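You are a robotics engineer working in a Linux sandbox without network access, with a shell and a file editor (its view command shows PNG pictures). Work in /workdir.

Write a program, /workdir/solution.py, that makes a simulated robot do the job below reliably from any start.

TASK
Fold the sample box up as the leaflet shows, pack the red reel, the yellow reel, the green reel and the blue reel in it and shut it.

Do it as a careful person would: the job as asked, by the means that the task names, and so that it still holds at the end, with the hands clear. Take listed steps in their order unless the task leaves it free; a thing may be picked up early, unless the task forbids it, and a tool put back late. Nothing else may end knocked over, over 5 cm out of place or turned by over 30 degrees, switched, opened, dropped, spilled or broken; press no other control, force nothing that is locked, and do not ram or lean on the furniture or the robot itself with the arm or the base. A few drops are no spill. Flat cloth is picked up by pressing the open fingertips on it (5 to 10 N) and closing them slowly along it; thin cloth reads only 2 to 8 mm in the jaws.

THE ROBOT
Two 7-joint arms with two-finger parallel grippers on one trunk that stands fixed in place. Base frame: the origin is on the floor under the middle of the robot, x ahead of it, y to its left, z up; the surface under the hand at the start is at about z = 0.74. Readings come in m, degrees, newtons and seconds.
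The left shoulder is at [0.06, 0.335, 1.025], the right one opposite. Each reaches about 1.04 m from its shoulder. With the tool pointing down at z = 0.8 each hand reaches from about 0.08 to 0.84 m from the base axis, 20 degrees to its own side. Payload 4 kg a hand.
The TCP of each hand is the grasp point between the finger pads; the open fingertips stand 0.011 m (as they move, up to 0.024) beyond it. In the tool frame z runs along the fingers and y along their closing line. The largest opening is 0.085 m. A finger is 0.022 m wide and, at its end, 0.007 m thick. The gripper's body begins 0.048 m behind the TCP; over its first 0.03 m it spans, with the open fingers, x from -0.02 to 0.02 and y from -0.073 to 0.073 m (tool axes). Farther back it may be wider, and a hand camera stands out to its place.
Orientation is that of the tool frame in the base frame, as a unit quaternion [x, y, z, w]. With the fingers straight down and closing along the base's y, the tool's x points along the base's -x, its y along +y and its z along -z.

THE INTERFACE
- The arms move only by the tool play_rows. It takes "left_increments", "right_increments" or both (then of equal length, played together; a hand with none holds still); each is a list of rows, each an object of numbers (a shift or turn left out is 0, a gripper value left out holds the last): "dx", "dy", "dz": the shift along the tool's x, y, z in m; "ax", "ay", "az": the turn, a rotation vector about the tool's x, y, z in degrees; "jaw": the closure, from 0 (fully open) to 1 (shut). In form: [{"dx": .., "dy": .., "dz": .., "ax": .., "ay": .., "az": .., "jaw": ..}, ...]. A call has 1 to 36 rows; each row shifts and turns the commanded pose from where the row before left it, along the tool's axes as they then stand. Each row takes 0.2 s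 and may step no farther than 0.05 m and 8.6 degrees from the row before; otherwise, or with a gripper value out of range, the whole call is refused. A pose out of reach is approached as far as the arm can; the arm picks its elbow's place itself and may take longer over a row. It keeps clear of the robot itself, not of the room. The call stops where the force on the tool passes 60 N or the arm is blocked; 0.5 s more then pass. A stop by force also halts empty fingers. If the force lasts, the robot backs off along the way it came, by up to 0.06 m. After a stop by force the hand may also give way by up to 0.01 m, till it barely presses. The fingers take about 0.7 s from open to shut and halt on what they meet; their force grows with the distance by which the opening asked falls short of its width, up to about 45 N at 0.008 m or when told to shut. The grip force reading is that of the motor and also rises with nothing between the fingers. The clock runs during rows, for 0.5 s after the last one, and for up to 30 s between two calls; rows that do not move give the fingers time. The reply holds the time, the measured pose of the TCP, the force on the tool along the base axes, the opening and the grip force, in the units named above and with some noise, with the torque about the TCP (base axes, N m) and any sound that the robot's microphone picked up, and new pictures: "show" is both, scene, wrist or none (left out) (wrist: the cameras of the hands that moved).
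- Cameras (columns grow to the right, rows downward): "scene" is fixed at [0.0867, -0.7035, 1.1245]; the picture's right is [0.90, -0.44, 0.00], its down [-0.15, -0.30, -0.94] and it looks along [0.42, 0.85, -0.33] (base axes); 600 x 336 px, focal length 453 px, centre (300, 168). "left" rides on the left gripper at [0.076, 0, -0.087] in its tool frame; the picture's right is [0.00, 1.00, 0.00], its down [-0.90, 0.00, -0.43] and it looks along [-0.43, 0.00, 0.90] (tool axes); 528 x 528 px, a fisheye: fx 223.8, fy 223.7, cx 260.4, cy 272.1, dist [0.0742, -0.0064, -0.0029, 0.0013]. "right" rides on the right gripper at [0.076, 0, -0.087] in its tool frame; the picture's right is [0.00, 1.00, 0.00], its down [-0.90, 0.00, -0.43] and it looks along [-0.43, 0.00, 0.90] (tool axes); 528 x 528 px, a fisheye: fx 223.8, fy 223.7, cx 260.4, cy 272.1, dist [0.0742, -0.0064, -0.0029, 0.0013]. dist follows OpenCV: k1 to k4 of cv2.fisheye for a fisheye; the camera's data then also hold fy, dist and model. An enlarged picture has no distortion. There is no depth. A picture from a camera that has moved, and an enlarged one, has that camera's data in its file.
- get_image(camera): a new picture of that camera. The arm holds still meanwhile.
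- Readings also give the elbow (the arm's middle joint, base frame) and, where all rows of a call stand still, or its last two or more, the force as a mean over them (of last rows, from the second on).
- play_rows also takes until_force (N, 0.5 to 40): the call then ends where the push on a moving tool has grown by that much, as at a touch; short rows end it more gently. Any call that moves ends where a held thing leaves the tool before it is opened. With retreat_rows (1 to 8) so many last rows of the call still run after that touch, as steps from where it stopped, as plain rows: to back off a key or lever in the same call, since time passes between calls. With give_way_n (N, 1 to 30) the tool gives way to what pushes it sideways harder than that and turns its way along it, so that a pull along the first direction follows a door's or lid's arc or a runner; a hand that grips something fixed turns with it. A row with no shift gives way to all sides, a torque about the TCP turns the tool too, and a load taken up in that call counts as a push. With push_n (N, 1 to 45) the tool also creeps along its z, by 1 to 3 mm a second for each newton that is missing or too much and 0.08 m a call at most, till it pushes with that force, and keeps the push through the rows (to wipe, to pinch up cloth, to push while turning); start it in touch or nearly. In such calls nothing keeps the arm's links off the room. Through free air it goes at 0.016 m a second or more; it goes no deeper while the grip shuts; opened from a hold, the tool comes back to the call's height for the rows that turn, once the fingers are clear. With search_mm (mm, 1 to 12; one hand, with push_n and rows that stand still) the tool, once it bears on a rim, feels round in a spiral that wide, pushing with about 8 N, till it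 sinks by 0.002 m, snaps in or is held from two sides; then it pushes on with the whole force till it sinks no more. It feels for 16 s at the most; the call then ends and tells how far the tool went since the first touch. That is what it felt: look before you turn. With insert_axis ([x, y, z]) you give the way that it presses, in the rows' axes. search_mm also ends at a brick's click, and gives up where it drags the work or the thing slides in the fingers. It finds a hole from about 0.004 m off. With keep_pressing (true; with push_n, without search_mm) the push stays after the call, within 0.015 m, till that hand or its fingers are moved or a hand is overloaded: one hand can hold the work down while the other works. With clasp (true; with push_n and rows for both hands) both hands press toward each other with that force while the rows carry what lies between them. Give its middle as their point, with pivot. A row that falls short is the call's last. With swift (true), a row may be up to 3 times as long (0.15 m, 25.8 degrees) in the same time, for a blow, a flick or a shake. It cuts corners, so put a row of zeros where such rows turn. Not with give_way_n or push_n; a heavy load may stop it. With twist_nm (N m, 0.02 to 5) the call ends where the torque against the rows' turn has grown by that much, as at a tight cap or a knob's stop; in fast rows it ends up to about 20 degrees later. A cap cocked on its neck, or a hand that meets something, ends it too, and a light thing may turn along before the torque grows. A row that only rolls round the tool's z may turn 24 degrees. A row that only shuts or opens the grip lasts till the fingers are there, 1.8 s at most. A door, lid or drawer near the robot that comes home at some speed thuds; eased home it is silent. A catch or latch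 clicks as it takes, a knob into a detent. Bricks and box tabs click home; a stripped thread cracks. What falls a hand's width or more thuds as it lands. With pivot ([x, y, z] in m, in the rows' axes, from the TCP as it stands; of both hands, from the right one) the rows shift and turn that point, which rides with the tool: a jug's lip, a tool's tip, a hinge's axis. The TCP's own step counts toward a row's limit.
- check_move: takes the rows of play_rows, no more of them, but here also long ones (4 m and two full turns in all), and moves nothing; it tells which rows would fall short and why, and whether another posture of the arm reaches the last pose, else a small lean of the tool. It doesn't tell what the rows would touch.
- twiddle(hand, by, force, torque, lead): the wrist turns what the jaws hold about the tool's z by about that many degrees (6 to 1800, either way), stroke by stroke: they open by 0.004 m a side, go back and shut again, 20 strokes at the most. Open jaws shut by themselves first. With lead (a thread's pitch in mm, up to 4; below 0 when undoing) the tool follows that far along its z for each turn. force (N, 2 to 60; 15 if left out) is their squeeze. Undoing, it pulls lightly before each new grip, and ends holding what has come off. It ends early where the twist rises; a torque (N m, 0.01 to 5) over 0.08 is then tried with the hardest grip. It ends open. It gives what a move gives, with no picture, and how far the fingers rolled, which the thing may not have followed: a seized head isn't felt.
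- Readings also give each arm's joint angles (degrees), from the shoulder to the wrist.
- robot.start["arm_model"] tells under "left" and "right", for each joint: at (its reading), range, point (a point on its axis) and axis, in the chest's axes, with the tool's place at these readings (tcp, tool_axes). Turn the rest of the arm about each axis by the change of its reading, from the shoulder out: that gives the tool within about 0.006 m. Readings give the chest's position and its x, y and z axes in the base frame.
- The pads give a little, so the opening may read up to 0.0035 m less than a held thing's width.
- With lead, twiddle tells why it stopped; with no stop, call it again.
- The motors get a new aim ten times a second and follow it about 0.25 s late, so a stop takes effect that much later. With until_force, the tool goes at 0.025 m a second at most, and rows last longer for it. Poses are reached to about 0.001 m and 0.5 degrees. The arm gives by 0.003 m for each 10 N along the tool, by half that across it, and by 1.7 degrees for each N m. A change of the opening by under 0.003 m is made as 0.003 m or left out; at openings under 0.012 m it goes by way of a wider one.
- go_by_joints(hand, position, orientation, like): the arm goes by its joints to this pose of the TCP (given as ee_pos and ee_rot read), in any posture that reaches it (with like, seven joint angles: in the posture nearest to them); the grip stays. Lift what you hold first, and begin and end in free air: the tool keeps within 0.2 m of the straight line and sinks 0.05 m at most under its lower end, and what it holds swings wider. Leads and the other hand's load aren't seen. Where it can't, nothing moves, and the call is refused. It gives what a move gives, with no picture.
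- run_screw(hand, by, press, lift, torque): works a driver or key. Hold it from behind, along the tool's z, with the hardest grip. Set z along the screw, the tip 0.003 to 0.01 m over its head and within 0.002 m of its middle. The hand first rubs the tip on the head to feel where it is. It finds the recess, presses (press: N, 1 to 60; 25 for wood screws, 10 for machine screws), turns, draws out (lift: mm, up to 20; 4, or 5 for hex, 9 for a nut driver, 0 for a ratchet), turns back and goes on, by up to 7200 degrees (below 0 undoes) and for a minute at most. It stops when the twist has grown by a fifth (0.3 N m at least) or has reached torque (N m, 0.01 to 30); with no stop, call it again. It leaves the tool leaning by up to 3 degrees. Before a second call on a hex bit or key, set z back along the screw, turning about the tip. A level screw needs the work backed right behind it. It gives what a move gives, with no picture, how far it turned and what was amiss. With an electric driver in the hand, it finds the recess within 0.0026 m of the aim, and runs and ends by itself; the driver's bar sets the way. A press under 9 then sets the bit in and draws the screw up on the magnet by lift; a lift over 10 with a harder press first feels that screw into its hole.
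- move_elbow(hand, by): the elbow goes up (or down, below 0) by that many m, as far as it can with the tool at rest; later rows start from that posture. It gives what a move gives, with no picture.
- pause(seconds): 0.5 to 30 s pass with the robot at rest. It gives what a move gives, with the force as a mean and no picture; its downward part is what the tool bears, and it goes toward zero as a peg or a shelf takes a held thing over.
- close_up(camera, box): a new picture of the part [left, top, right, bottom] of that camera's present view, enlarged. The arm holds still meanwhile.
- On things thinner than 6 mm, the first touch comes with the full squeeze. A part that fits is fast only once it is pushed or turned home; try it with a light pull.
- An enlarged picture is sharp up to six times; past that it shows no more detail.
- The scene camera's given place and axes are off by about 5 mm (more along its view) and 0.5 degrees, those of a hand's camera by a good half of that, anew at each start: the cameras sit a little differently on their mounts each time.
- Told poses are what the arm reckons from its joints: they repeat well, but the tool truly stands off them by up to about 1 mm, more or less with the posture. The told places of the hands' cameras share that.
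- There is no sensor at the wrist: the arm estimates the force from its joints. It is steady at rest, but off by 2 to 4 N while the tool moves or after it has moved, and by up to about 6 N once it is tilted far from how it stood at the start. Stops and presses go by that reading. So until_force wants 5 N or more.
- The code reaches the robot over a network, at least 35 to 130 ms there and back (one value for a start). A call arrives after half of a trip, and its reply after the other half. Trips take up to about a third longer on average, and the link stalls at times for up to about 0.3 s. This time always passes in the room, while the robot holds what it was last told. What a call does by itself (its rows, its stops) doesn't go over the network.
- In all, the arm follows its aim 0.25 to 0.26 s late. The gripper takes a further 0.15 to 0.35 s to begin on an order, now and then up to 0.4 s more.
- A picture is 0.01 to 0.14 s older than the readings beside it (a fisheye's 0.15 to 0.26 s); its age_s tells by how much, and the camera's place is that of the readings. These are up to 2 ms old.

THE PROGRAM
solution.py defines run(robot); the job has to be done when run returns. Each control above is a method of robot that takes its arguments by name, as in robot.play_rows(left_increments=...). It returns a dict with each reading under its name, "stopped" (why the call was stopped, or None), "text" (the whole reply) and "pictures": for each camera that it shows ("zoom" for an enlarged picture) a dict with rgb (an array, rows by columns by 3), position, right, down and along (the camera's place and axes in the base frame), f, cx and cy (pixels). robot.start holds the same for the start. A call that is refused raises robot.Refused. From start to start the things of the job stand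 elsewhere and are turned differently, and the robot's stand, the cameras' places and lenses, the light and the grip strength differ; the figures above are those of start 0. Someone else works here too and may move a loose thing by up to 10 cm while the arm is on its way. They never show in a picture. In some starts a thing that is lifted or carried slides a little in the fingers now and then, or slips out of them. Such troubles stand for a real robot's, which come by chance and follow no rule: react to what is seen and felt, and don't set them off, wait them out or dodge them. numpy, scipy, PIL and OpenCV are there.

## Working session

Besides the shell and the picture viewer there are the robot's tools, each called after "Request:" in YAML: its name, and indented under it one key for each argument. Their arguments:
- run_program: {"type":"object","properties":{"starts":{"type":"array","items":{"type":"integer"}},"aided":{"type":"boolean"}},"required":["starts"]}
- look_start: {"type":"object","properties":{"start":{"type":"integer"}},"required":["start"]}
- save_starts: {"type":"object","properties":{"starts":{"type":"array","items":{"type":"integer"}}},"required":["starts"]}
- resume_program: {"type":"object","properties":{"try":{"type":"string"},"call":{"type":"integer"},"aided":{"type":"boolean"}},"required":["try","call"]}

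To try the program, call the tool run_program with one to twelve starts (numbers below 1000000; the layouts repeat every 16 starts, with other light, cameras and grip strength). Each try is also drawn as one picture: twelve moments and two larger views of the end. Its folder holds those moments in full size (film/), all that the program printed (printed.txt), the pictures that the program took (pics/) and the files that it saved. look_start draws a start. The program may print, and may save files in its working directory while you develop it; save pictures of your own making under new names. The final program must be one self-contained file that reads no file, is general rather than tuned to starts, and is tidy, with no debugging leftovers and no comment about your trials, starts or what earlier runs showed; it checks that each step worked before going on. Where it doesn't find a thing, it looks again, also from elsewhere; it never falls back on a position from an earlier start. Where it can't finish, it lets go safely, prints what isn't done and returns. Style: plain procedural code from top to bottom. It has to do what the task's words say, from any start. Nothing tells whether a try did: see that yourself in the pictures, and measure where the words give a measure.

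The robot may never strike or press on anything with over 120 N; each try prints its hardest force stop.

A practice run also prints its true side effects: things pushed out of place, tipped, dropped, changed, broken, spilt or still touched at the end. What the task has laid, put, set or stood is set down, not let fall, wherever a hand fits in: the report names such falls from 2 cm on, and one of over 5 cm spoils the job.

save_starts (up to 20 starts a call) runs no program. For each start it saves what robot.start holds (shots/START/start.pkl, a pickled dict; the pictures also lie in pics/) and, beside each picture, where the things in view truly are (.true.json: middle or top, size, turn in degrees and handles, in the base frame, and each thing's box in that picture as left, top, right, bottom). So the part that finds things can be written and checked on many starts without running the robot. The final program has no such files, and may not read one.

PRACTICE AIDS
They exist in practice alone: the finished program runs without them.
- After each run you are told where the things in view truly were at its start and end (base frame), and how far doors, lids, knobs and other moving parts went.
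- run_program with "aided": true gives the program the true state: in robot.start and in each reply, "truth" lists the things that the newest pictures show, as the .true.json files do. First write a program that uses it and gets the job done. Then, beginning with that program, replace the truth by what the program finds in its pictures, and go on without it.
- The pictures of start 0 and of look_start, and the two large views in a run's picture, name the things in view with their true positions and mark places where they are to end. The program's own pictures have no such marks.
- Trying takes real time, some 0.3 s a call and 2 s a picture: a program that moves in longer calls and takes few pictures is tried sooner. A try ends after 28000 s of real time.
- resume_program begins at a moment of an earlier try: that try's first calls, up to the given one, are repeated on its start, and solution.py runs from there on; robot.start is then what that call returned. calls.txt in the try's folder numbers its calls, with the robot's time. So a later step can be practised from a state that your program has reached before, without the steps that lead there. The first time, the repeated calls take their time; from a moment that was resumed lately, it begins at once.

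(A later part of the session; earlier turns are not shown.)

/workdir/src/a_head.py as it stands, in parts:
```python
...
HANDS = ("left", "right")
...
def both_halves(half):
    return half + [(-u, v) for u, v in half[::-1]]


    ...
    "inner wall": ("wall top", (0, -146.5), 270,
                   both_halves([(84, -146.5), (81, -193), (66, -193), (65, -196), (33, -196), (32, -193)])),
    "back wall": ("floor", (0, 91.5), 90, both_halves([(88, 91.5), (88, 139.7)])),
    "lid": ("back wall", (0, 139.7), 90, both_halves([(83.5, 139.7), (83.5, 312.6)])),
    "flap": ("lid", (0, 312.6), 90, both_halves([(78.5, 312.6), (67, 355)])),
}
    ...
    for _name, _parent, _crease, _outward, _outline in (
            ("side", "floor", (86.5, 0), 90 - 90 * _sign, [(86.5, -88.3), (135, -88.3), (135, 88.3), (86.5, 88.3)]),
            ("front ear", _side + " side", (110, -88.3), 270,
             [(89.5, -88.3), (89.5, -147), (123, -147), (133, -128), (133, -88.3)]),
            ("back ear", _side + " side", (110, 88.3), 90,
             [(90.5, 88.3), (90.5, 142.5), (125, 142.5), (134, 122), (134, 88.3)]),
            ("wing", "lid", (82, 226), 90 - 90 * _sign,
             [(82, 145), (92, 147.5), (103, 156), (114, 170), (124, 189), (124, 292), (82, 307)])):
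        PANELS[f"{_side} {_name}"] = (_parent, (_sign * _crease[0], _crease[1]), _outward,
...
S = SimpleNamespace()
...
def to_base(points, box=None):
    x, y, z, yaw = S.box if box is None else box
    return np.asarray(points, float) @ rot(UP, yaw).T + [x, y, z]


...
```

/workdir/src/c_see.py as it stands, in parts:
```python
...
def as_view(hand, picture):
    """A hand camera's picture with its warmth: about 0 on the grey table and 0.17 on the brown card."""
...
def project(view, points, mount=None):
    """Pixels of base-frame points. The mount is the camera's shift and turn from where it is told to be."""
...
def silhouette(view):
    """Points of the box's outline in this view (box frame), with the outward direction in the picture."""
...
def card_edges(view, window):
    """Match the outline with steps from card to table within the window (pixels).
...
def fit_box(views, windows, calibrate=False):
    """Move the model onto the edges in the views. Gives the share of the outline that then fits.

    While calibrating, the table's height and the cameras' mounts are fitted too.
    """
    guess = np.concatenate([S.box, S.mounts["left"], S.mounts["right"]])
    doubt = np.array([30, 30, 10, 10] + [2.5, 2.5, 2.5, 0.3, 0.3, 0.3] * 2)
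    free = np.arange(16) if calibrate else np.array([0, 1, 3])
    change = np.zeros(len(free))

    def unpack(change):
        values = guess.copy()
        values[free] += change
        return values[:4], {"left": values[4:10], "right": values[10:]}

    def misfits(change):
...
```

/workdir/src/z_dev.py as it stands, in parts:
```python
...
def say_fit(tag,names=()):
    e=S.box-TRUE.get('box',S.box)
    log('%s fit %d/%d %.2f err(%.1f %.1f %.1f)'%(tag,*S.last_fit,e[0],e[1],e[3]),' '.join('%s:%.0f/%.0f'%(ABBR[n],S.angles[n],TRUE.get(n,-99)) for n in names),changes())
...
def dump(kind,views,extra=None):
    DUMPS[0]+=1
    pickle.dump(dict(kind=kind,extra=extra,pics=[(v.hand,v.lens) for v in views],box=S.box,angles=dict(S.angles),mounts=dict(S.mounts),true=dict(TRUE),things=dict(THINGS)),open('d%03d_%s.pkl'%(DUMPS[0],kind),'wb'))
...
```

```bash
cd /workdir && cat src/d_job.py
```

```text
def find_reels(views):
    """Note the middle of each reel that the views show."""
    step = 2
    for colour, hue in REEL_HUES.items():
        best = (0.4, None)
        for view in views:
            below = np.append(view.position[:2], S.box[2] + REEL_HEIGHT / 2)
            grid = table_grid(below, 480, step)
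            pixels = project(view, grid).astype(np.float32)
            top = cv2.remap(view.rgb / 255, pixels[..., 0], pixels[..., 1], cv2.INTER_LINEAR)
            hues, saturation, value = cv2.split(cv2.cvtColor(top, cv2.COLOR_RGB2HSV))
            mask = (np.abs((hues - hue + 180) % 360 - 180) < 16) & (value > 0.1) & in_sight(view, pixels)
            mask &= saturation > (0.62 if colour == "yellow" else 0.42)
            mask = cv2.morphologyEx(mask.astype(np.uint8), cv2.MORPH_OPEN, np.ones((2, 2), np.uint8), anchor=(0, 0))
            for contour in cv2.findContours(mask, cv2.RETR_EXTERNAL, cv2.CHAIN_APPROX_NONE)[0]:
                if len(contour) < 50:
                    continue
                blob = cv2.fillConvexPoly(np.zeros_like(mask), cv2.convexHull(contour), 1) > 0
                middle = grid[blob].mean(axis=0)
                slant = np.linalg.norm(middle - below) / (view.position[2] - below[2])
                area = np.pi * REEL_RADIUS ** 2 + 2 * REEL_RADIUS * REEL_HEIGHT * slant
                label = np.mean((saturation[blob] < 0.3) & (value[blob] > np.median(value[blob]) * 0.9))
                score = np.exp(-(np.log(blob.sum() * step ** 2 / area) / 0.3) ** 2) + min(label * 10, 0.5) - 0.3 * slant
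                log("     reel", colour, view.hand, np.round(middle), round(blob.sum() * step ** 2 / area, 2), round(label, 2), round(slant, 2), round(score, 2)) if VERBOSE else None  #DEV
                if score > best[0]:
                    best = (score, middle)
        S.reels[colour] = best[1]


# ---------------------------------------------------------------- finding the box

def overview(yaws):
    """Views of both hands from high over the box, at each of these yaws."""
    views = []
    for yaw in yaws:
        u = 30 if yaw == 0 else -30
        travel(230 if S.angles["back wall"] > 10 else 170, left=(u, 200, yaw, OPEN), right=(u, -80, -yaw, OPEN))
        views += [snap(hand) for hand in HANDS]
    return views


def survey():
    """Find the flat blank and the reels, the height of the table and how the cameras sit."""
    views = [as_view(hand, S.robot.start["pictures"][hand]) for hand in HANDS]
    for _ in range(3):
        search_box(views, 280, 60)
        views = overview((0, 180))
        search_box(views, 160, 20)
        if fit_box(views, (12, 6, 3), calibrate=True) > 0.6:
            dump("survey", views)  #DEV
            find_reels(views)
            return
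        S.mounts = {hand: np.zeros(6) for hand in HANDS}
    raise Unfinished("the blank was not found")


def look(*hands):
    """Follow the box with these hands' cameras. Gives how far it was from where it was thought to be."""
    views, before = [snap(hand) for hand in hands], S.box
    dump("look", views)  #DEV
    if not locate_box(views):
        raise Setback("the box was not seen")
    say_fit("look")  #DEV
    return np.linalg.norm(to_box(to_base([[0, 300, 0], [0, -150, 0]], before)) - [[0, 300, 0], [0, -150, 0]], axis=1).max()


def inspect(v, names):
    """Look down on the box from over v, and measure the named creases."""
    yaw = 90 * round(heading("left") / 90)
    u, v = np.array([0, v]) + 76 * unit(yaw)
    travel(130, left=(u, v, yaw, OPEN), right=(60, min(v - 280, -200), heading("right"), S.aim["right"][2]))
    view = snap("left")
    dump("inspect", [view], names)  #DEV
    for _ in range(2):
        for name in names:
            S.angles[name] = crease_angle(view, name, np.arange(-10, 120, 1.0))
        if not locate_box([view]):
            raise Setback("the box was not seen")
    say_fit("inspect", names)  #DEV


def attempts(what, count=4):
    """Count the tries at a step; past the last one, the job is given up."""
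    yield from range(count)
    raise Unfinished(what)


def recover(trouble):
    """After a setback: raise the hands and find the box anew."""
    print("trying again:", trouble)
    log("SETBACK", trouble)  #DEV
    for _ in range(3):
        try:
            if locate_box(overview((0,))) or locate_box(overview((180,))):
                return
        except Setback:
            pass
    raise Unfinished("the box was lost from sight")


# ---------------------------------------------------------------- folding

def outward_yaw(hand, sign):
    """The yaw that keeps a hand's camera on the outside, when it works on the far (1) or near (-1) half."""
    return 0 if sign < 0 else (180 if hand == "left" else -180)


def clear_of_reels(u, choices):
    """The first v among the choices with room for the fingertips at u, else the roomiest."""
    reels = [to_box(reel)[:2] for reel in S.reels.values() if reel is not None]
    return max(choices, key=lambda v: min([np.hypot(u - reel[0], v - reel[1]) for reel in reels] + [50]))


def take_places(worker, work, grip, yaws, lean, toward, newtons=42):
    """One hand holds the box down at the grip; the worker waits over its work, and both check the place."""
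    holder = other(worker)
    for _ in attempts("the box does not keep still"):
        travel(**{worker: (*work, yaws[0], 0), holder: (*grip, yaws[1], OPEN)})
        if look(*HANDS) < 8:
            break
    press(holder, *grip, yaws[1], lean, toward, newtons)


def crack(hand, crease, outward, length, yaw, bite=16, arc=(12, 24, 36, 48)):
    """Start a flat panel: push against its free edge and lift it by friction till the crease gives."""
    holder, held = other(hand), S.aim[other(hand)]
    move(**{hand: stroke(crease, outward, yaw, [(length + 5, z) for z in (70, 8, 3, -0.7)])})
    places = [(length - bite * share, -0.7 - 0.9 * share) for share in (0, 1 / 3, 2 / 3, 1, 1)]
    places += [unit(angle) * [length - bite, length - 0.6 * bite] for angle in arc]
    shares = [0, 1 / 3, 2 / 3, 1, 1] + [unit(angle)[0] for angle in arc]
    against = flat(outward + S.box[3]) * 0.4 * bite
    move(**{hand: stroke(crease, outward, yaw, places), holder: [shifted(held, against * share) for share in shares]})
    say("crack", hand)  #DEV
    move(**{hand: stroke(crease, outward, yaw, [(length + 5, 0.7 * length * unit(arc[-1])[1])]), holder: [held]})


def bend(hand, crease, outward, length, yaw, peak, radius):
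    """Push a started panel over to the peak angle and keep it there, so that the crease takes a set."""
    def on_face(angle):
        c, s = unit(angle)
        return radius * c + CARD / 2 * s, CARD / 2 * (1 - c) + radius * s

    places = [(length + 5, 70)] if fingertips(hand)[2] > 70 else []
    places += [(length + 3, 0.5), (length - 1, 0.3), (length - 5, 0.3)]
    for angle in range(15, 91, 10):
        c, s = unit(angle)
        bite, drop = np.interp(angle, [15, 50, 80], [8, 6, 3]), np.interp(angle, [15, 50, 80], [7, 8, 14])
        places.append((length * c + 1.5 * s - bite, min(1.5 + length * s - 1.5 * c - drop, radius + 1.5)))
    places += [on_face(angle) for angle in np.linspace(95, peak, 6)]
    move(**{hand: stroke(crease, outward, yaw, places + places[-1:])})
    aimed = peak
    for _ in range(4):
        *place, z = fingertips(hand)
        beyond = (np.array(place) - crease) @ unit(outward) - TIP
        reached = np.degrees(np.arctan2(z - CARD / 2, beyond) + CARD / 2 / radius)
        log("   reached %.0f aimed %.0f" % (reached, aimed))  #DEV
        aimed = min(aimed + peak - reached, peak + 30)
        move(**{hand: stroke(crease, outward, yaw, [on_face(aimed)] * 5)})
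    say("bend%d" % peak, hand)  #DEV
    wait(7)
    places = [on_face(angle) for angle in np.linspace(aimed, 70, 8)] + [(24, radius + 1.5), (24, 75)]
    move(**{hand: stroke(crease, outward, yaw, places)})
    say(" rel", hand)  #DEV


def fold_panel(name, hand, crease, yaw, peak):
    """Fold a side, a wing or the flap; it springs back to about 0.6 of the peak."""
    _, _, outward, outline = PANELS[name]
    length = np.max((np.array(outline) - crease) @ unit(outward))
    if S.angles[name] < 20:
        crack(hand, crease, outward, length, yaw)
    bend(hand, crease, outward, length, yaw, peak, 0.7 * length)
    S.angles[name] = 0.6 * peak


def take_half(sign, work, grip, far_hand):
    """Take places for work on the far or near half. The hands swap if the usual one can't reach. Gives the worker."""
    def longest_stretch(worker):
        return max(stretch(worker, pose(*work, 0, 0)), stretch(other(worker), pose(*grip, 0, 0, 10, 90 + 90 * sign)))

    worker = far_hand if sign > 0 else other(far_hand)
    if longest_stretch(worker) > max(REACH, longest_stretch(other(worker))):
        worker = other(worker)
    take_places(worker, work, grip, (outward_yaw(worker, sign), outward_yaw(other(worker), -sign)), 10, 90 + 90 * sign)
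    return worker


def pull_nearer():
    """Push a blank that lies out of reach toward the robot, by its far edge."""
    distance = min(stretch("right", pose(151, -30, 0, 0)) - REACH + 10, 70)
    if distance < 15:
        return
    v = clear_of_reels(151, (75, 60, 45))
    travel(left=(100, v, 180, OPEN), right=(60, -220, heading("right"), OPEN))
    look("left")
    places = [(6, 60, 20), (6, 8, 20), (6, 0, 20), (0, 0, 20)]
    move(left=stroke((135, v), 0, 180, places, OPEN))
    move(step=8, left=stroke((135, v), 0, 180, [(-distance, 0, 20), (8 - distance, 3, 20), (8 - distance, 60, 20)], OPEN))
    S.box = np.append(to_base([-distance, 0, 0]), S.box[3])


def fold_side(side, peak):
    sign = SIDES[side]
    choices = sorted((0, -18, 18, -35, 35), key=lambda v: max(stretch("right", pose(151 * sign, v, 0, 0)), REACH - 10))
    v = clear_of_reels(151 * sign, choices)
    hand = take_half(sign, (151 * sign, v), (-45 * sign, v), "right")
    fold_panel(side + " side", hand, (86.5 * sign, v), outward_yaw(hand, sign), peak)


def swing_ear(hand, sign, end, peak):
    """Push an ear round its upright crease to the peak angle and keep it there."""
    def on_face(angle, z=14):
        c, s = unit(angle)
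        corner = [np.interp(angle, [0, 90], [94, 87.5]), 88.4]
        u, v = corner + 36 * np.array([-s, c]) + np.array([c, s]) * (CARD / 2 + TIP * abs(c) + 9.5 * abs(s))
        return pose(sign * u, ENDS[end] * v, z, outward_yaw(hand, sign))

    move(**{hand: [on_face(-45, 80), on_face(-45)] + [on_face(angle) for angle in (*np.linspace(-30, peak, 15), peak)]})
    say("ear", hand)  #DEV
    wait(10)
    move(**{hand: [on_face(angle) for angle in np.linspace(peak, 70, 6)] + [on_face(70, 80)]})
    say(" rel", hand)  #DEV


def fold_ears(side, peaks):
    """Fold a side's ears in, then press the side upright again."""
    sign, hand = SIDES[side], None
    for end, peak in peaks.items():
        work = (131 * sign, 102 * ENDS[end])
        if hand is None or stretch(hand, pose(*work, 0, 0)) > REACH:
            hand = take_half(sign, work, (-45 * sign, 0), "right")
        swing_ear(hand, sign, end, peak)
        S.angles[f"{side} {end} ear"] = 90
    crease, outward, yaw = (86.5 * sign, 0), 90 - 90 * sign, outward_yaw(hand, sign)
    move(**{hand: stroke(crease, outward, yaw, [(14, 80), (14, 38), (-1, 38), (-1, 38)])})
    wait(8)
    move(**{hand: stroke(crease, outward, yaw, [(5, 38), (14, 38), (14, 80)])})
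    say("upright", hand)  #DEV


def fold_sides():
    peaks = {"far": 151, "near": 151}
    for _ in attempts("the sides are not up"):
        try:
            for side, peak in peaks.items():
                if S.angles[side + " side"] < 82:
                    fold_side(side, peak)
            inspect(0, ["far side", "near side"])
        except Setback as trouble:
            recover(trouble)
            continue
        if min(S.angles["far side"], S.angles["near side"]) >= 82:
            return


def fold_all_ears():
    names = [f"{side} {end} ear" for side in SIDES for end in ENDS]
    for attempt in attempts("the ears are not in"):
        try:
            for side in ("near", "far"):
                peaks = {end: 149 + 4 * attempt for end in ENDS if S.angles[f"{side} {end} ear"] < 75}
                if peaks:
                    fold_ears(side, peaks)
            inspect(0, ["far side", "near side"] + names)
        except Setback as trouble:
            recover(trouble)
            continue
        if min(S.angles[name] for name in names) >= 75:
            return


def roll_front_wall():
    """Raise the front wall, roll its inner wall over the ears and push its tabs home. Tells whether they clicked."""
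    crease, length = (0, -91.5), 101.5
    take_places("right", (0, -209), (0, 45), (-90, 270), 25, 90, 44)
    crack("right", crease, 270, length, -90, bite=13, arc=(7, 14, 21))
    places = [(length + 4, 0.5), (length - 5, 0.3)]
    places += [((length - 5) * c + 1.5 * s, (length - 3) * s - 7) for c, s in map(unit, range(15, 86, 10))]
    move(right=stroke(crease, 270, -90, places))
    say("up", "right")  #DEV
    places = [(-3.5 - 38 * s + 1.5 * c, 51 + 38 * c + 1.5 * s) for c, s in map(unit, (10, 20, 30, 40, 50, 60, 70, 78))]
    move(right=stroke(crease, 270, -90, places))
    say("roll", "right")  #DEV

    def inside(*places):
        move(right=stroke((0, 0), 90, -90, places))
        say("inside", "right")  #DEV
        return "click" in S.reply["text"]

    for angle, radius in ((0, 21), (15, 23), (30, 26), (45, 32), (55, 40)):
        c, s = unit(angle)
        inside((-85 + radius * c - 0.5 * s, 50 - radius * s - 1.5 * c))
    inside((-61, 10), (-61, 3))
    clicked = False
    for place in ((-70, 3.3), (-76, 3.5), (-80, 4.5), (-84, 6, -2), (-88, 8.5, -5), (-92, 11, -8), (-95, 13, -8),
                  (-91, 13, -8), (-91, 5, -8)):
        clicked |= inside(place)
    inside((-86, 6, -8), (-82, 6, -8), (-76, 6), (-70, 8), (-70, 65), (-99, 65), (-99, 54))
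    clicked |= inside((-99, 48), (-99, 44), (-99, 40), (-99, 37))
    wait(15)
    inside((-99, 46), (-99, 50), (-99, 54), (-99, 80))
    S.angles.update(dict.fromkeys(("front wall", "wall top", "inner wall"), 90))
    return clicked


def fold_front_wall():
    for _ in attempts("the front wall is not locked", 1):
        clicked = roll_front_wall()
        inspect(-20, ["front wall"])
        if clicked or S.angles["front wall"] > 84:
            S.angles.update({name: 90 for name in PANELS if "ear" in name or "side" in name or name == "front wall"})
            return


def pull_lid_in():
    """Slide the tray along its length till the lid is within the right hand's reach and well on the table."""
    for distance in range(0, 81, 10):
        reached = stretch("right", pose(50, 240 - distance, 0, 0)) < REACH
        if reached and to_base([-40, 195 - distance, 0])[0] > S.box[0] - 110:
            break
    if distance == 0:
        return
    travel(left=(0, 240, heading("left"), OPEN), right=(0, -50, -90, 0))
    look("right")
    move(right=[pose(0, -55, 70, -90), pose(0, -55, 22, -90), pose(0, -70, 22, -90)])
    move(step=10, right=[pose(0, v - distance, z, -90) for v, z in ((-74, 22), (-64, 22), (-60, 70))])
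    S.box = np.append(to_base([0, -distance, 0]), S.box[3])


def fold_wing(side, peak):
    sign = SIDES[side]
    v = clear_of_reels(140 * sign, (205, 220, 235, 250))
    hand = take_half(sign, (140 * sign, v), (-50 * sign, v), "left")
    fold_panel(side + " wing", hand, (82 * sign, v), outward_yaw(hand, sign), peak)


def fold_flap(peak):
    take_places("left", (0, 371), (0, 205), (270, -270), 14, 270)
    fold_panel("flap", "left", (0, 312.6), 270, peak)


def fold_lid_parts():
    """The wings must lean inward to enter the box; the flap must spring outward to hold the lid shut."""
    for attempt in attempts("the lid's wings and flap are not up"):
        try:
            for side in SIDES:
                if S.angles[side + " wing"] < 90:
                    fold_wing(side, 160 + 2 * attempt)
            if S.angles["flap"] < 62:
                fold_flap(125)
            inspect(250, ["far wing", "near wing", "flap"])
        except Setback as trouble:
            recover(trouble)
            continue
        if min(S.angles["far wing"], S.angles["near wing"]) >= 90 and S.angles["flap"] >= 62:
            return


def astride_wing(lean, angle, width, back=0):
    """The right hand's pose astride the far wing, with the back wall at an angle."""
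    _, axes, _ = pose(0, 0, 0, -90, lean, 90)
    swing = rot(flat(S.box[3]), angle)
    axes = swing @ rot(flat(S.box[3] + 90), -6) @ axes
    return to_base(folded("back wall", [79, 210, 33], {"back wall": angle})) - axes[:, 2] * back, axes, width


def raise_back_wall():
    """Pinch the far wing and swing the lid up about the back wall's crease."""
    lean = next((lean for lean in range(15, -15, -3) if stretch("right", astride_wing(lean, 0, 0)) < REACH), -15)
    top = next(angle for angle in range(93, 0, -3)
               if to_box(astride_wing(lean, angle, 0, WRIST)[0])[2] > 140)
    for _ in attempts("the box does not keep still"):
        travel(left=(-45, 0, 0, OPEN), right=(79, 200, -90, 40))
        if look(*HANDS) < 8:
            break
    press("left", -35, 0, 0, 10, 180, 35)
    move(right=[astride_wing(lean, 0, 40, back) for back in (70, 30, 0, 0)])
    move(right=[astride_wing(lean, 0, 0)])
    say("pinch lean%d top%d" % (lean, top), "right")  #DEV
    if not 1 < measured("right")[2] < 6:
        raise Setback("the wing is not in the fingers")
    move(right=[astride_wing(lean, angle, 0) for angle in (3, 7, 12, *np.linspace(18, top, 12), top)])
    say("swing", "right")  #DEV
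    wait(10)
    low = 0.6 * top
    move(right=[astride_wing(lean, angle, 0) for angle in np.linspace(top, low, 6)])
    move(right=[astride_wing(lean, low, 30)] * 4 + [astride_wing(lean, low, 30, 70)])
    S.angles["back wall"] = low - 17
    say("open", "right")  #DEV
    move(right=[pose(110, -60, 170, -90, width=OPEN)])


def fold_back_wall():
    raise_back_wall()
    travel(230, left=(76, 110, 0, OPEN), right=(100, -200, -90, OPEN))
    view = snap("left")
    dump("inspect", [view], ["back wall"])  #DEV


# ---------------------------------------------------------------- packing

def pack_reel(colour):
    u, v, _ = to_box(S.reels[colour])
    hand = min(HANDS, key=lambda hand: stretch(hand, pose(u, v, 0, 0)) + 100 * (hand == "left"))
    sign = 1 if hand == "left" else -1
    idle = {other(hand): (0, -280 * sign, heading(other(hand)), OPEN)}
    toward = np.degrees(np.arctan2(*(to_box(S.shoulders[hand])[:2] - [u, v])[::-1]))
    lean = next(lean for lean in range(0, 50, 2) if stretch(hand, pose(u, v, 60, 0, lean, toward)) < REACH)
    yaw = toward % 360 if hand == "left" else toward % 360 - 360
    here = to_box(S.aim[hand][0])
    travel(230, **idle, **{hand: (min(u, 120), v, yaw, OPEN)})
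    move(**{hand: [pose(u, v, 80, yaw, lean, toward, OPEN)] * 2})
    view = snap(hand)
    dump("reel", [view], colour)  #DEV
    known = dict(S.reels)
    find_reels([view])
    S.reels = {**known, colour: S.reels[colour]}
    u, v, _ = to_box(S.reels[colour])
    grip = pose(u, v, 3 + TIP * unit(lean)[1], yaw, lean, toward, 54)
    move(**{hand: [shifted(grip, 40 * UP, OPEN), shifted(grip, 0, OPEN)]})
    move(**{hand: [shifted(grip, 0, 40)]})
    say("grip %s lean%d" % (colour, lean), hand)  #DEV
    move(carrying=True, **{hand: [shifted(grip, 70 * UP, 40), shifted(pose(min(u, 190), 0, 73, yaw, lean, toward, 54), 0, 40)]})
    spot = REEL_SPOTS[colour]
    diagonal = 45 if spot[0] * spot[1] > 0 else 135
    turn = (diagonal - yaw + 90) % 180 - 90
    down = pose(*spot, CARD + 3.5 + TIP * unit(lean)[1], yaw + turn, lean, toward + turn, 54)
    move(carrying=True, **{hand: [shifted(down, z * UP, 40) for z in (67, 67, 30, 8, 0, 0)]})
    say("set", hand)  #DEV
    move(**{hand: [shifted(down, 0, 66)]})
    move(**{hand: [shifted(down, 100 * UP, 66)]})


def pack_reels():
    for colour in REEL_SPOTS:
        pack_reel(colour)


# ---------------------------------------------------------------- shutting

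def on_lid(angle):
    """The left hand's pose on the outside of the lid, with the back wall up and the lid at an angle."""
    _, v, z = folded("lid", [0, 139.7 + np.interp(angle, [10, 90], [100, 115]), 0], {"back wall": 90, "lid": angle})
    return stroke((0, 0), 90, 270, [(v, z)])[0]


def at_front(*places):
    """The right hand's poses, leaning out, with its fingertips' inner edge at (v, z)."""
    return stroke((0, 0), 270, -270, [(-v, z, -25) for v, z in places], 70)


def shut_lid():
    travel(240, left=(0, 300, 270, 0), right=(0, -60, -270, 70))
    move(right=[pose(0, -30, 120, -270, width=70)] * 2)
    look("right")
    press("right", 0, -98, -270, 25, 270, 16, level=47, width=70)
    angles = np.arange(S.angles["back wall"] - 6, 89, 7)
    corners = [folded("lid", [0, 312.6, 0], {"back wall": angle, "lid": 0})[1:] - [0, 18] for angle in angles]
    move(left=stroke((0, 0), 90, 270, [(corners[0][0] + 12, corners[0][1])] + corners))
    say("wall up", "left")  #DEV
    move(left=[on_lid(angle) for angle in (10, 20, 30, 38, 45, 55)])
    say("lid55", "left")  #DEV
    let_up()
    move(right=at_front((-118, 66)))
    move(left=[on_lid(65), on_lid(73)])
    move(right=at_front((-105, 60), (-97, 57), (-90, 55), (-84, 54.5), (-79, 54.5), (-75, 54.5)))
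    say("guide", "right")  #DEV
    move(left=[on_lid(angle) for angle in (76, 79, 82)])
    say("lid82", "left")  #DEV
    move(right=at_front((-90, 58), (-110, 80), (-160, 130)))
    move(left=[on_lid(angle) for angle in (85, 88, 90, 92, 94, 96)])
    say("home", "left")  #DEV
    wait(10)
    move(step=5, left=[shifted(S.aim["left"], 25 * UP)])
    S.angles.update({"back wall": 90, "lid": 90, "flap": 90})
    travel(150, left=(0, -40, 270, OPEN), right=(0, -300, -270, OPEN))
    view = snap("left")
    dump("inspect", [view], ["lid"])  #DEV
    say("end", "left")  #DEV


def run(robot):
    S.robot, S.reply = robot, robot.start
    S.aim = {hand: (*measured(hand)[:2], OPEN) for hand in HANDS}
    chest = np.array(robot.start["chest position"]), np.array(robot.start["chest axes"])
    S.shoulders = {hand: 1000 * (chest[0] + robot.start["arm_model"][hand]["point"][1] @ chest[1]) for hand in HANDS}
    S.box = np.array([450.0, 0.0, 740.0, 0.0])
    S.angles = dict.fromkeys(PANELS, 0.0)
    S.mounts = {hand: np.zeros(6) for hand in HANDS}
    S.pressing, S.reels = {}, {}
    steps = [survey, pull_nearer, fold_sides, fold_all_ears, fold_front_wall, pull_lid_in, fold_lid_parts,
             fold_back_wall, pack_reels, shut_lid]
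    steps = dev_steps(steps)  #DEV
    for step in steps:
        dev_stage(step)  #DEV
        step()
```

```bash
cd /workdir && ls runs | tail -8 && ls runs/051_start0 runs/051_start0/* | head -50 && cat tv1.py && nproc && free -g
```

```text
047_start7
048_start7
049_start7
050_start7
051_start0
051_start12
051_start3
051_start9
runs/051_start0/calls.txt
runs/051_start0/d001_survey.pkl
runs/051_start0/film.png
runs/051_start0/log.txt
runs/051_start0/printed.txt
runs/051_start0/solution.py
runs/051_start0/state_survey.pkl

runs/051_start0:
calls.txt
d001_survey.pkl
film
film.png
log.txt
pics
printed.txt
solution.py
state_survey.pkl

runs/051_start0/film:
00_0s.png
01_0s.png
02_0s.png
03_9s.png
04_9s.png
05_9s.png
06_9s.png
07_9s.png
08_9s.png
09_9s.png
10_9s.png
11_9s.png

runs/051_start0/pics:
000_left.json
000_left.png
000_right.json
000_right.png
000_scene.json
000_scene.png
002_left.json
002_left.png
003_right.json
003_right.png
006_left.json
006_left.png
007_right.json
007_right.png
import pickle,json,glob,time,sys
exec(open('src/a_head.py').read()+open('src/c_see.py').read())
from PIL import Image
def truth(i):
    T={}
    for f in glob.glob(f'shots/{i}/pics/*true*'):
        for t in json.load(open(f))['things']: T[t['name']]=t
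    return T
def draw(view):
    im=cv2.resize(np.clip(view.rgb*1.3,0,255).astype(np.uint8),None,fx=2,fy=2,interpolation=cv2.INTER_CUBIC)
    p,px,n=silhouette(view)
    for q in px: cv2.circle(im,tuple(np.round(q*2+.5).astype(int)),1,(255,0,0),-1)
    for q in card_edges(view,3)[1]: cv2.circle(im,tuple(np.round(q*2+.5).astype(int)),1,(0,255,0),-1)
    return im
if __name__=='__main__':
  for i in range(16):
    s=pickle.load(open(f'shots/{i}/start.pkl','rb')); T=truth(i); b=T['sample box']
    S.box=np.array([450,0,740,0.]); S.mounts={h:np.zeros(6) for h in HANDS}; S.angles=dict.fromkeys(PANELS,0)
    views=[as_view(h,s['pictures'][h]) for h in HANDS]
    t=time.time(); search_box(views,280,50); c=S.box.copy(); t1=time.time()
    q=fit_box(views,(12,6,3),True)
    tr=np.array([b['centre'][0]*1000,b['centre'][1]*1000,740,b['yaw']])
    print(i,np.round(c-tr),np.round(S.box-tr,1),'q%.2f'%q,np.round(S.last_fit,2),np.round(S.mounts['left'],1),'%.1f %.1f'%(t1-t,time.time()-t1))
    if i==7: Image.fromarray(np.hstack([draw(v) for v in views])).save('pics/m.png')
2
               total        used        free      shared  buff/cache   available
Mem:               3           0           3           0           0           3
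Swap:              0           0           0
```

```bash
cd /workdir && cat > ta.py <<'E'
import pickle,glob,sys
exec(open('src/a_head.py').read()+open('src/c_see.py').read())
from PIL import Image
np.set_printoptions(suppress=True,linewidth=200)
def load(f):
    d=pickle.load(open(f,'rb')); S.box=d['box'].copy(); S.angles=dict(d['angles']); S.mounts=dict(d['mounts'])
    return d,[as_view(h,p) for h,p in d['pics']]
def draw(view,k=2):
    im=cv2.resize(np.clip(view.rgb*1.3,0,255).astype(np.uint8),None,fx=k,fy=k,interpolation=cv2.INTER_CUBIC)
    p,px,n=silhouette(view)
    for q in px: cv2.circle(im,tuple(np.round((q+.5)*k-.5).astype(int)),1,(255,0,0),-1)
    for q in card_edges(view,3)[1]: cv2.circle(im,tuple(np.round((q+.5)*k-.5).astype(int)),1,(0,255,0),-1)
    return im
E
python - <<'E'
exec(open('/workdir/ta.py').read())
for f in sorted(glob.glob('runs/051*/d001_survey.pkl')):
    d,views=load(f)
    print(f,np.round(d['box'],1),np.round(d['true']['box'],1),np.round(d['mounts']['left'],2),np.round(d['mounts']['right'],2))
    print(d['things']['sample box'])
d,views=load('runs/051_start0/d001_survey.pkl')
ims=[draw(v,1) for v in views]
Image.fromarray(np.vstack([np.hstack(ims[:2]),np.hstack(ims[2:])])).save('pics/m.png')
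E
cat runs/051_start0/pics/002_left.json
```

```text
runs/051_start0/d001_survey.pkl [366.4 -54.9 736.3   9.6] [367. -54. 741.   9.] [ 1.93  1.03 -3.38  0.3  -0.06 -0.21] [ 0.45  1.39  4.12  0.07  0.14 -0.22]
{'name': 'sample box', 'centre': [0.367, -0.054, 0.741], 'size': [0.173, 0.183, 0.003], 'yaw': 9.0, 'tilt': 0, 'foot_top_z': [0.74, 0.743]}
runs/051_start12/d001_survey.pkl [612.3   7.6 739.9  -9. ] [612.   8. 741.  -9.] [ 2.07  3.86  4.3   0.41  0.03 -0.13] [ 1.95 -2.66 -3.73 -0.36 -0.18  0.19]
{'name': 'sample box', 'centre': [0.612, 0.008, 0.741], 'size': [0.173, 0.183, 0.003], 'yaw': -9.0, 'tilt': 0, 'foot_top_z': [0.74, 0.743]}
runs/051_start3/d001_survey.pkl [434.5  23.9 737.5  10.8] [434.  25. 741.  11.] [ 0.33  4.6   3.14  0.89 -0.19 -0.24] [-0.28  0.91 -1.03 -0.   -0.03 -0.4 ]
{'name': 'sample box', 'centre': [0.434, 0.025, 0.741], 'size': [0.173, 0.183, 0.003], 'yaw': 11.0, 'tilt': 0, 'foot_top_z': [0.74, 0.743]}
runs/051_start9/d001_survey.pkl [435.8 -53.  735.9  30.6] [435. -53. 741.  30.] [-2.85  0.4  -3.23  0.06  0.06 -0.32] [ 0.69  4.12  4.14  0.26  0.18 -0.04]
{'name': 'sample box', 'centre': [0.435, -0.053, 0.741], 'size': [0.173, 0.183, 0.003], 'yaw': 30.0, 'tilt': 0, 'foot_top_z': [0.74, 0.743]}
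{"position": [0.2854, 0.1325, 1.0072], "right": [-0.1705, 0.9854, 0.002], "down": [0.8903, 0.1532, 0.4287], "along": [0.4221, 0.075, -0.9034], "f": 223.8, "cx": 260.4, "cy": 272.1, "fy": 223.7, "dist": [0.0742, -0.0064, -0.0029, 0.0013], "model": "fisheye", "age_s": 0.229}
```

View /workdir/pics/m.png

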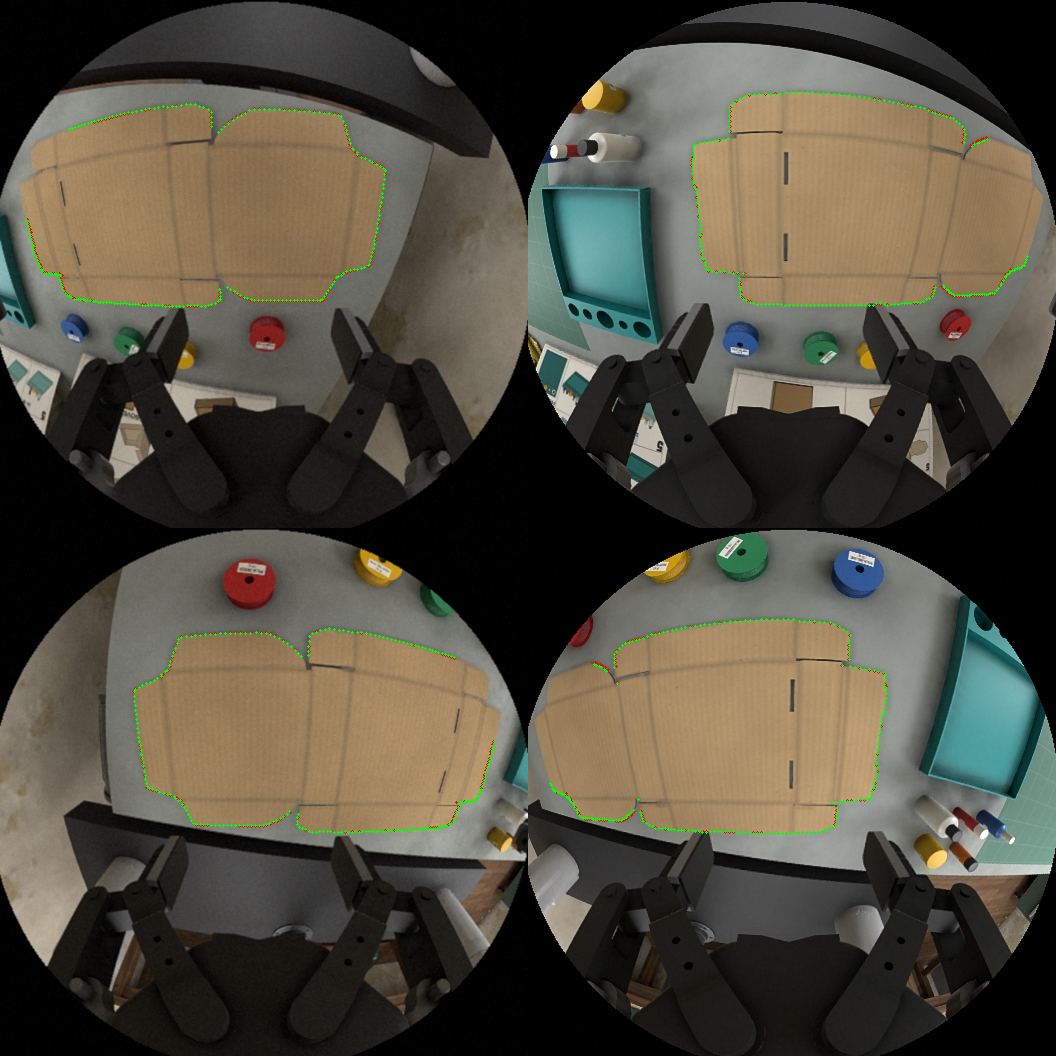

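```bash
cd /workdir && cat > tb.py <<'E'
exec(open('/workdir/ta.py').read())
import collections
files=sorted(glob.glob(sys.argv[1]+'/d001_survey.pkl'))
res=collections.defaultdict(list)
src=open('src/c_see.py').read().replace('doubt = np.array([30, 30, 10, 10]','doubt = np.array([30, 30, 0.01, 10]')
exec(src)
for f in files:
    d,views=load(f); S.box[2]=740
    q=fit_box(views,(6,3,3),True)
    print(f[5:17],np.round(S.box-d['true']['box'],1),np.round(S.mounts['left'],2),np.round(S.mounts['right'],2),np.round(S.last_fit,2))
    for v in views:
        p,seen,n,_=card_edges(v,3)
        px=project(v,to_base(p)); off=np.sum((seen-px)*n,1)
        scale=np.linalg.norm(np.stack([np.sum((project(v,to_base(p+e))-px)*n,1) for e in np.eye(3)[:2]],1),axis=1)
        for a,o,s in zip(p,off,scale):
            u,w=abs(a[0]),a[1]
            k=('iw end' if w<-192 else 'iw side' if w<-148 and u<88 else 'fear end' if w<-146 else 'fear chamf' if w<-128 else 'fear side' if w<-88.3 else 'side' if w<88.3 else 'bear side' if w<122 else 'bear chamf' if w<142 else 'bear end' if w<143 else 'wing curve' if w<189 else 'wing side' if w<292 else 'wing end' if w<312 else 'flap side' if w<354.5 else 'flap end')
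            res[k,bool(a[2]<2)].append(o/s)
for k in sorted(res): print(k,len(res[k]),'%.2f +- %.2f'%(np.median(res[k]),np.std(res[k])))
E
python tb.py 'runs/051*'
```

```text
051_start0/d [-0.6 -0.9 -1.   0.6] [ 2.02  2.96 -6.68  0.35 -0.07 -0.22] [ 0.47  3.41  0.83  0.15  0.13 -0.22] [923.   945.     0.65]
051_start12/ [ 0.3 -0.4 -1.  -0. ] [ 2.1   4.71  4.35  0.55  0.03 -0.14] [ 2.02 -3.35 -4.   -0.49 -0.2   0.2 ] [927.  939.    0.6]
051_start3/d [ 0.5 -1.1 -1.  -0.2] [ 0.45  7.6   1.37  1.23 -0.21 -0.24] [-0.31  2.03 -3.29  0.   -0.01 -0.41] [784.   909.     0.66]
051_start9/d [ 0.8 -0.  -1.   0.6] [-2.85  2.28 -6.96  0.08  0.07 -0.32] [ 0.71  6.35  0.5   0.34  0.18 -0.05] [696.   838.     0.43]
('bear chamf', False) 100 -0.24 +- 0.51
('bear end', False) 59 2.50 +- 1.15
('bear end', True) 57 0.39 +- 0.62
('bear side', False) 150 -0.52 +- 0.48
('fear chamf', False) 119 0.47 +- 0.92
('fear end', False) 149 1.39 +- 1.65
('fear side', False) 168 0.16 +- 0.37
('flap end', False) 188 -0.38 +- 0.73
('flap side', False) 182 -0.20 +- 1.77
('iw end', False) 407 -0.06 +- 1.53
('iw end', True) 8 0.85 +- 0.52
('iw side', False) 192 0.21 +- 0.52
('side', False) 869 0.09 +- 0.66
('wing curve', False) 148 -0.90 +- 0.87
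('wing curve', True) 68 -2.67 +- 0.67
('wing end', False) 182 0.48 +- 1.29
('wing side', False) 367 -0.92 +- 0.67
```

```bash
cd /workdir && cat > tc.py <<'E'
exec(open('/workdir/ta.py').read())
files=sorted(glob.glob(sys.argv[1]+'/d001_survey.pkl'))
def key(a):
    u,w=abs(a[0]),a[1]
    return ('iw end' if w<-192 else 'iw side' if w<-148 and u<88 else 'fear end' if w<-146 else 'fear chamf' if w<-128 else 'fear side' if w<-88.3 else 'side' if w<88.3 else 'bear side' if w<122 else 'bear chamf' if w<142 else 'bear end' if w<143 else 'wing curve1' if w<156 else 'wing curve2' if w<170 else 'wing curve3' if w<189 else 'wing side' if w<292 else 'wing end' if w<312 else 'flap side' if w<354.5 else 'flap end')
D=[];keys=[]
for f in files:
    d,views=load(f); M=[]
    for v in views:
        p,seen,n,_=card_edges(v,4)
        px=project(v,to_base(p))
        scale=np.linalg.norm(np.stack([np.sum((project(v,to_base(p+e))-px)*n,1) for e in np.eye(3)[:2]],1),axis=1)
        ks=[key(a) for a in p]
        for k in ks:
            if k not in keys: keys.append(k)
        M.append((v,p,seen,n,scale,np.array([keys.index(k) for k in ks])))
    D.append((d,M))
N=3+12+6
def f(x,useF,raw=False):
    r=[];e=x[len(D)*N:]
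    for i,(d,M) in enumerate(D):
        y=x[i*N:(i+1)*N]; b=d['box']; box=np.array([b[0]+y[0],b[1]+y[1],740,b[3]+y[2]])
        for v,p,seen,n,scale,ks in M:
            j=HANDS.index(v.hand); c=np.array([v.lens['cx'],v.lens['cy']]); L=y[15+3*j:18+3*j]*useF
            px=(project(v,to_base(p,box),y[3+6*j:9+6*j])-c)*(1+L[0]/100)+c+L[1:]
            o=(np.sum((px-seen)*n,1)+e[ks]*scale+e[-1])
            r.append(o if raw else np.sign(o)*np.sqrt(np.log1p((o/.5)**2)))
        if not raw: r.append(y[3:]/np.array([2.5,2.5,3.5,.3,.3,.3]*2+[1,2,2]*2))
    if not raw: r.append(e/2)
    return np.concatenate(r)
for useF in (0,1):
    x=least_squares(f,np.zeros(len(D)*N+len(keys)+1),args=(useF,),max_nfev=30).x
    print('useF',useF,'median',np.median(np.abs(f(x,useF,True))),np.sum(f(x,useF)**2))
    for i,(d,M) in enumerate(D):
        y=x[i*N:(i+1)*N]; print(np.round(d['box'][[0,1,3]]+y[:3]-d['true']['box'][[0,1,3]],1),np.round(y[3:],1))
    print(dict(zip(keys+['px'],np.round(x[len(D)*N:],2).tolist())))
E
time python tc.py 'runs/051*'
```

```text
useF 0 median 0.15518085741440021 1002.1678504501369
[-0.6 -1.2  0.6] [ 1.8 -0.4 -4.1 -0.1 -0.  -0.2  0.4  2.1  2.7  0.   0.1 -0.2  0.   0.  -0.   0.  -0.   0. ]
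[ 0.3 -0.8 -0. ] [ 2.   1.   6.6  0.   0.1 -0.1  1.9 -2.8 -1.8 -0.3 -0.2  0.2  0.   0.  -0.  -0.   0.   0. ]
[ 0.6 -1.2 -0.3] [ 0.2  2.6  3.1  0.5 -0.2 -0.2 -0.3  0.3 -1.5 -0.2 -0.  -0.4  0.   0.   0.   0.  -0.   0. ]
[ 1.1 -0.1  0.5] [-3.1  0.6 -5.1 -0.1  0.1 -0.3  0.6  4.8  2.2  0.2  0.2 -0.   0.  -0.  -0.  -0.  -0.   0. ]
{'fear chamf': -0.46, 'fear end': 0.47, 'iw side': -0.17, 'iw end': -1.21, 'wing end': -0.67, 'flap side': -1.2, 'flap end': -1.75, 'side': -0.71, 'fear side': -0.45, 'bear end': 1.67, 'bear chamf': -1.07, 'bear side': -1.54, 'wing curve1': -1.26, 'wing curve2': -1.86, 'wing curve3': -2.25, 'wing side': -1.94, 'px': -0.25}
useF 1 median 0.14085764542362894 930.988269429653
[-0.6 -1.2  0.6] [ 1.6  0.5 -4.8 -0.3 -0.1 -0.2  0.5  3.1  3.1 -0.   0.2 -0.2  0.2 -0.3  1.6 -0.1  0.3  1. ]
[ 0.2 -0.9 -0. ] [ 1.8  1.7  7.7  0.1 -0.  -0.1  2.  -1.7 -1.1 -0.3 -0.1  0.2 -0.2 -0.4  0.5 -0.1  0.2  1. ]
[ 0.7 -1.2 -0.3] [ 0.8  3.2  0.5  0.   0.  -0.2 -0.4  1.3 -1.5 -0.3 -0.1 -0.3  0.7  1.1  2.1  0.1 -0.2  1.4]
[ 1.2 -0.2  0.5] [-3.   0.7 -4.9 -0.2  0.1 -0.3 -0.7  7.1  1.4  0.1  0.1  0.   0.   0.1  0.3  0.4 -1.4  2.2]
{'fear chamf': -0.03, 'fear end': 0.9, 'iw side': 0.21, 'iw end': -0.77, 'wing end': -0.11, 'flap side': -0.74, 'flap end': -1.13, 'side': -0.22, 'fear side': -0.02, 'bear end': 2.3, 'bear chamf': -0.52, 'bear side': -1.02, 'wing curve1': -0.87, 'wing curve2': -1.36, 'wing curve3': -1.78, 'wing side': -1.53, 'px': -0.65}
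real	0m6.820s
user	0m10.984s
sys	0m0.127s
```

```bash
cd /workdir && python - <<'E'
s=open('src/a_head.py').read()
s=s.replace("both_halves([(84, -146.5), (81, -193), (66, -193), (65, -196), (33, -196), (32, -193)])","both_halves([(84, -146.5), (80.5, -192.5), (66, -192.5), (65, -195.5), (33, -195.5), (32, -192.5)])")
s=s.replace("both_halves([(78.5, 312.6), (67, 355)])","both_halves([(77.5, 312.6), (65.5, 352.5)])")
s=s.replace("[(86.5, -88.3), (135, -88.3), (135, 88.3), (86.5, 88.3)]","[(86.5, -88.3), (134, -88.3), (134, 88.3), (86.5, 88.3)]")
s=s.replace("[(89.5, -88.3), (89.5, -147), (123, -147), (133, -128), (133, -88.3)]","[(89.5, -88.3), (89.5, -148), (122, -148), (132.3, -128.5), (132.3, -88.3)]")
s=s.replace("[(90.5, 88.3), (90.5, 142.5), (125, 142.5), (134, 122), (134, 88.3)]","[(89.5, 88.3), (89.5, 143), (122.5, 143), (132.3, 122), (132.3, 88.3)]")
s=s.replace("[(82, 145), (92, 147.5), (103, 156), (114, 170), (124, 189), (124, 292), (82, 307)]","[(82, 145.5), (91.5, 148), (101.7, 156.7), (112, 170.5), (122, 189), (122, 291), (82, 305.5)]")
open('src/a_head.py','w').write(s)
E
sed -i 's/for useF in (0,1)/for useF in (0,)/' tc.py; python tc.py 'runs/051*'
```

```text
useF 0 median 0.157410097291239 895.0535264358684
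[-0.7 -0.5  0.6] [ 1.7 -0.3 -4.1 -0.1 -0.  -0.2  0.4  1.9  2.6  0.   0.1 -0.2 -0.   0.   0.   0.   0.   0. ]
[ 0.4 -0.2 -0. ] [ 2.   1.   6.6  0.   0.1 -0.2  1.9 -2.9 -1.9 -0.3 -0.2  0.2 -0.  -0.  -0.  -0.   0.   0. ]
[ 0.5 -0.6 -0.3] [ 0.3  2.4  3.1  0.4 -0.2 -0.2 -0.3  0.2 -1.6 -0.2 -0.  -0.4  0.  -0.  -0.   0.   0.  -0. ]
[0.8 0.4 0.5] [-2.8  0.8 -5.2 -0.1  0.1 -0.3  0.7  4.9  2.1  0.2  0.2 -0.   0.   0.  -0.   0.   0.  -0. ]
{'fear chamf': 0.23, 'fear end': 0.11, 'iw side': 0.09, 'iw end': -0.08, 'wing end': 0.1, 'flap side': 0.04, 'side': 0.27, 'fear side': 0.2, 'wing curve1': 0.48, 'bear chamf': 0.43, 'bear side': 0.13, 'wing curve2': 0.14, 'wing curve3': -0.1, 'wing side': 0.01, 'bear end': -0.68, 'px': -0.21}
```

```bash
cd /workdir && python - <<'E'
s=open('src/c_see.py').read()
s=s.replace("""    While calibrating, the table's height and the cameras' mounts are fitted too.""","""    While calibrating, the cameras' mounts are fitted too.""")
s=s.replace("doubt = np.array([30, 30, 10, 10] + [2.5, 2.5, 2.5, 0.3, 0.3, 0.3] * 2)","doubt = np.array([30, 30, 1, 10] + [2.5, 2.5, 3.5, 0.3, 0.3, 0.3] * 2)")
s=s.replace("free = np.arange(16) if calibrate else np.array([0, 1, 3])","free = np.array([0, 1, 3, *range(4, 16 if calibrate else 4)])")
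open('src/c_see.py','w').write(s)
s=open('src/d_job.py').read()
s=s.replace("""            dump("survey", views)  #DEV
""","""            dump("survey", views)  #DEV
            say_fit("survey")  #DEV
""")
open('src/d_job.py','w').write(s)
E
./mk2 dev until=fold_all_ears
```

```text
(no output)
```

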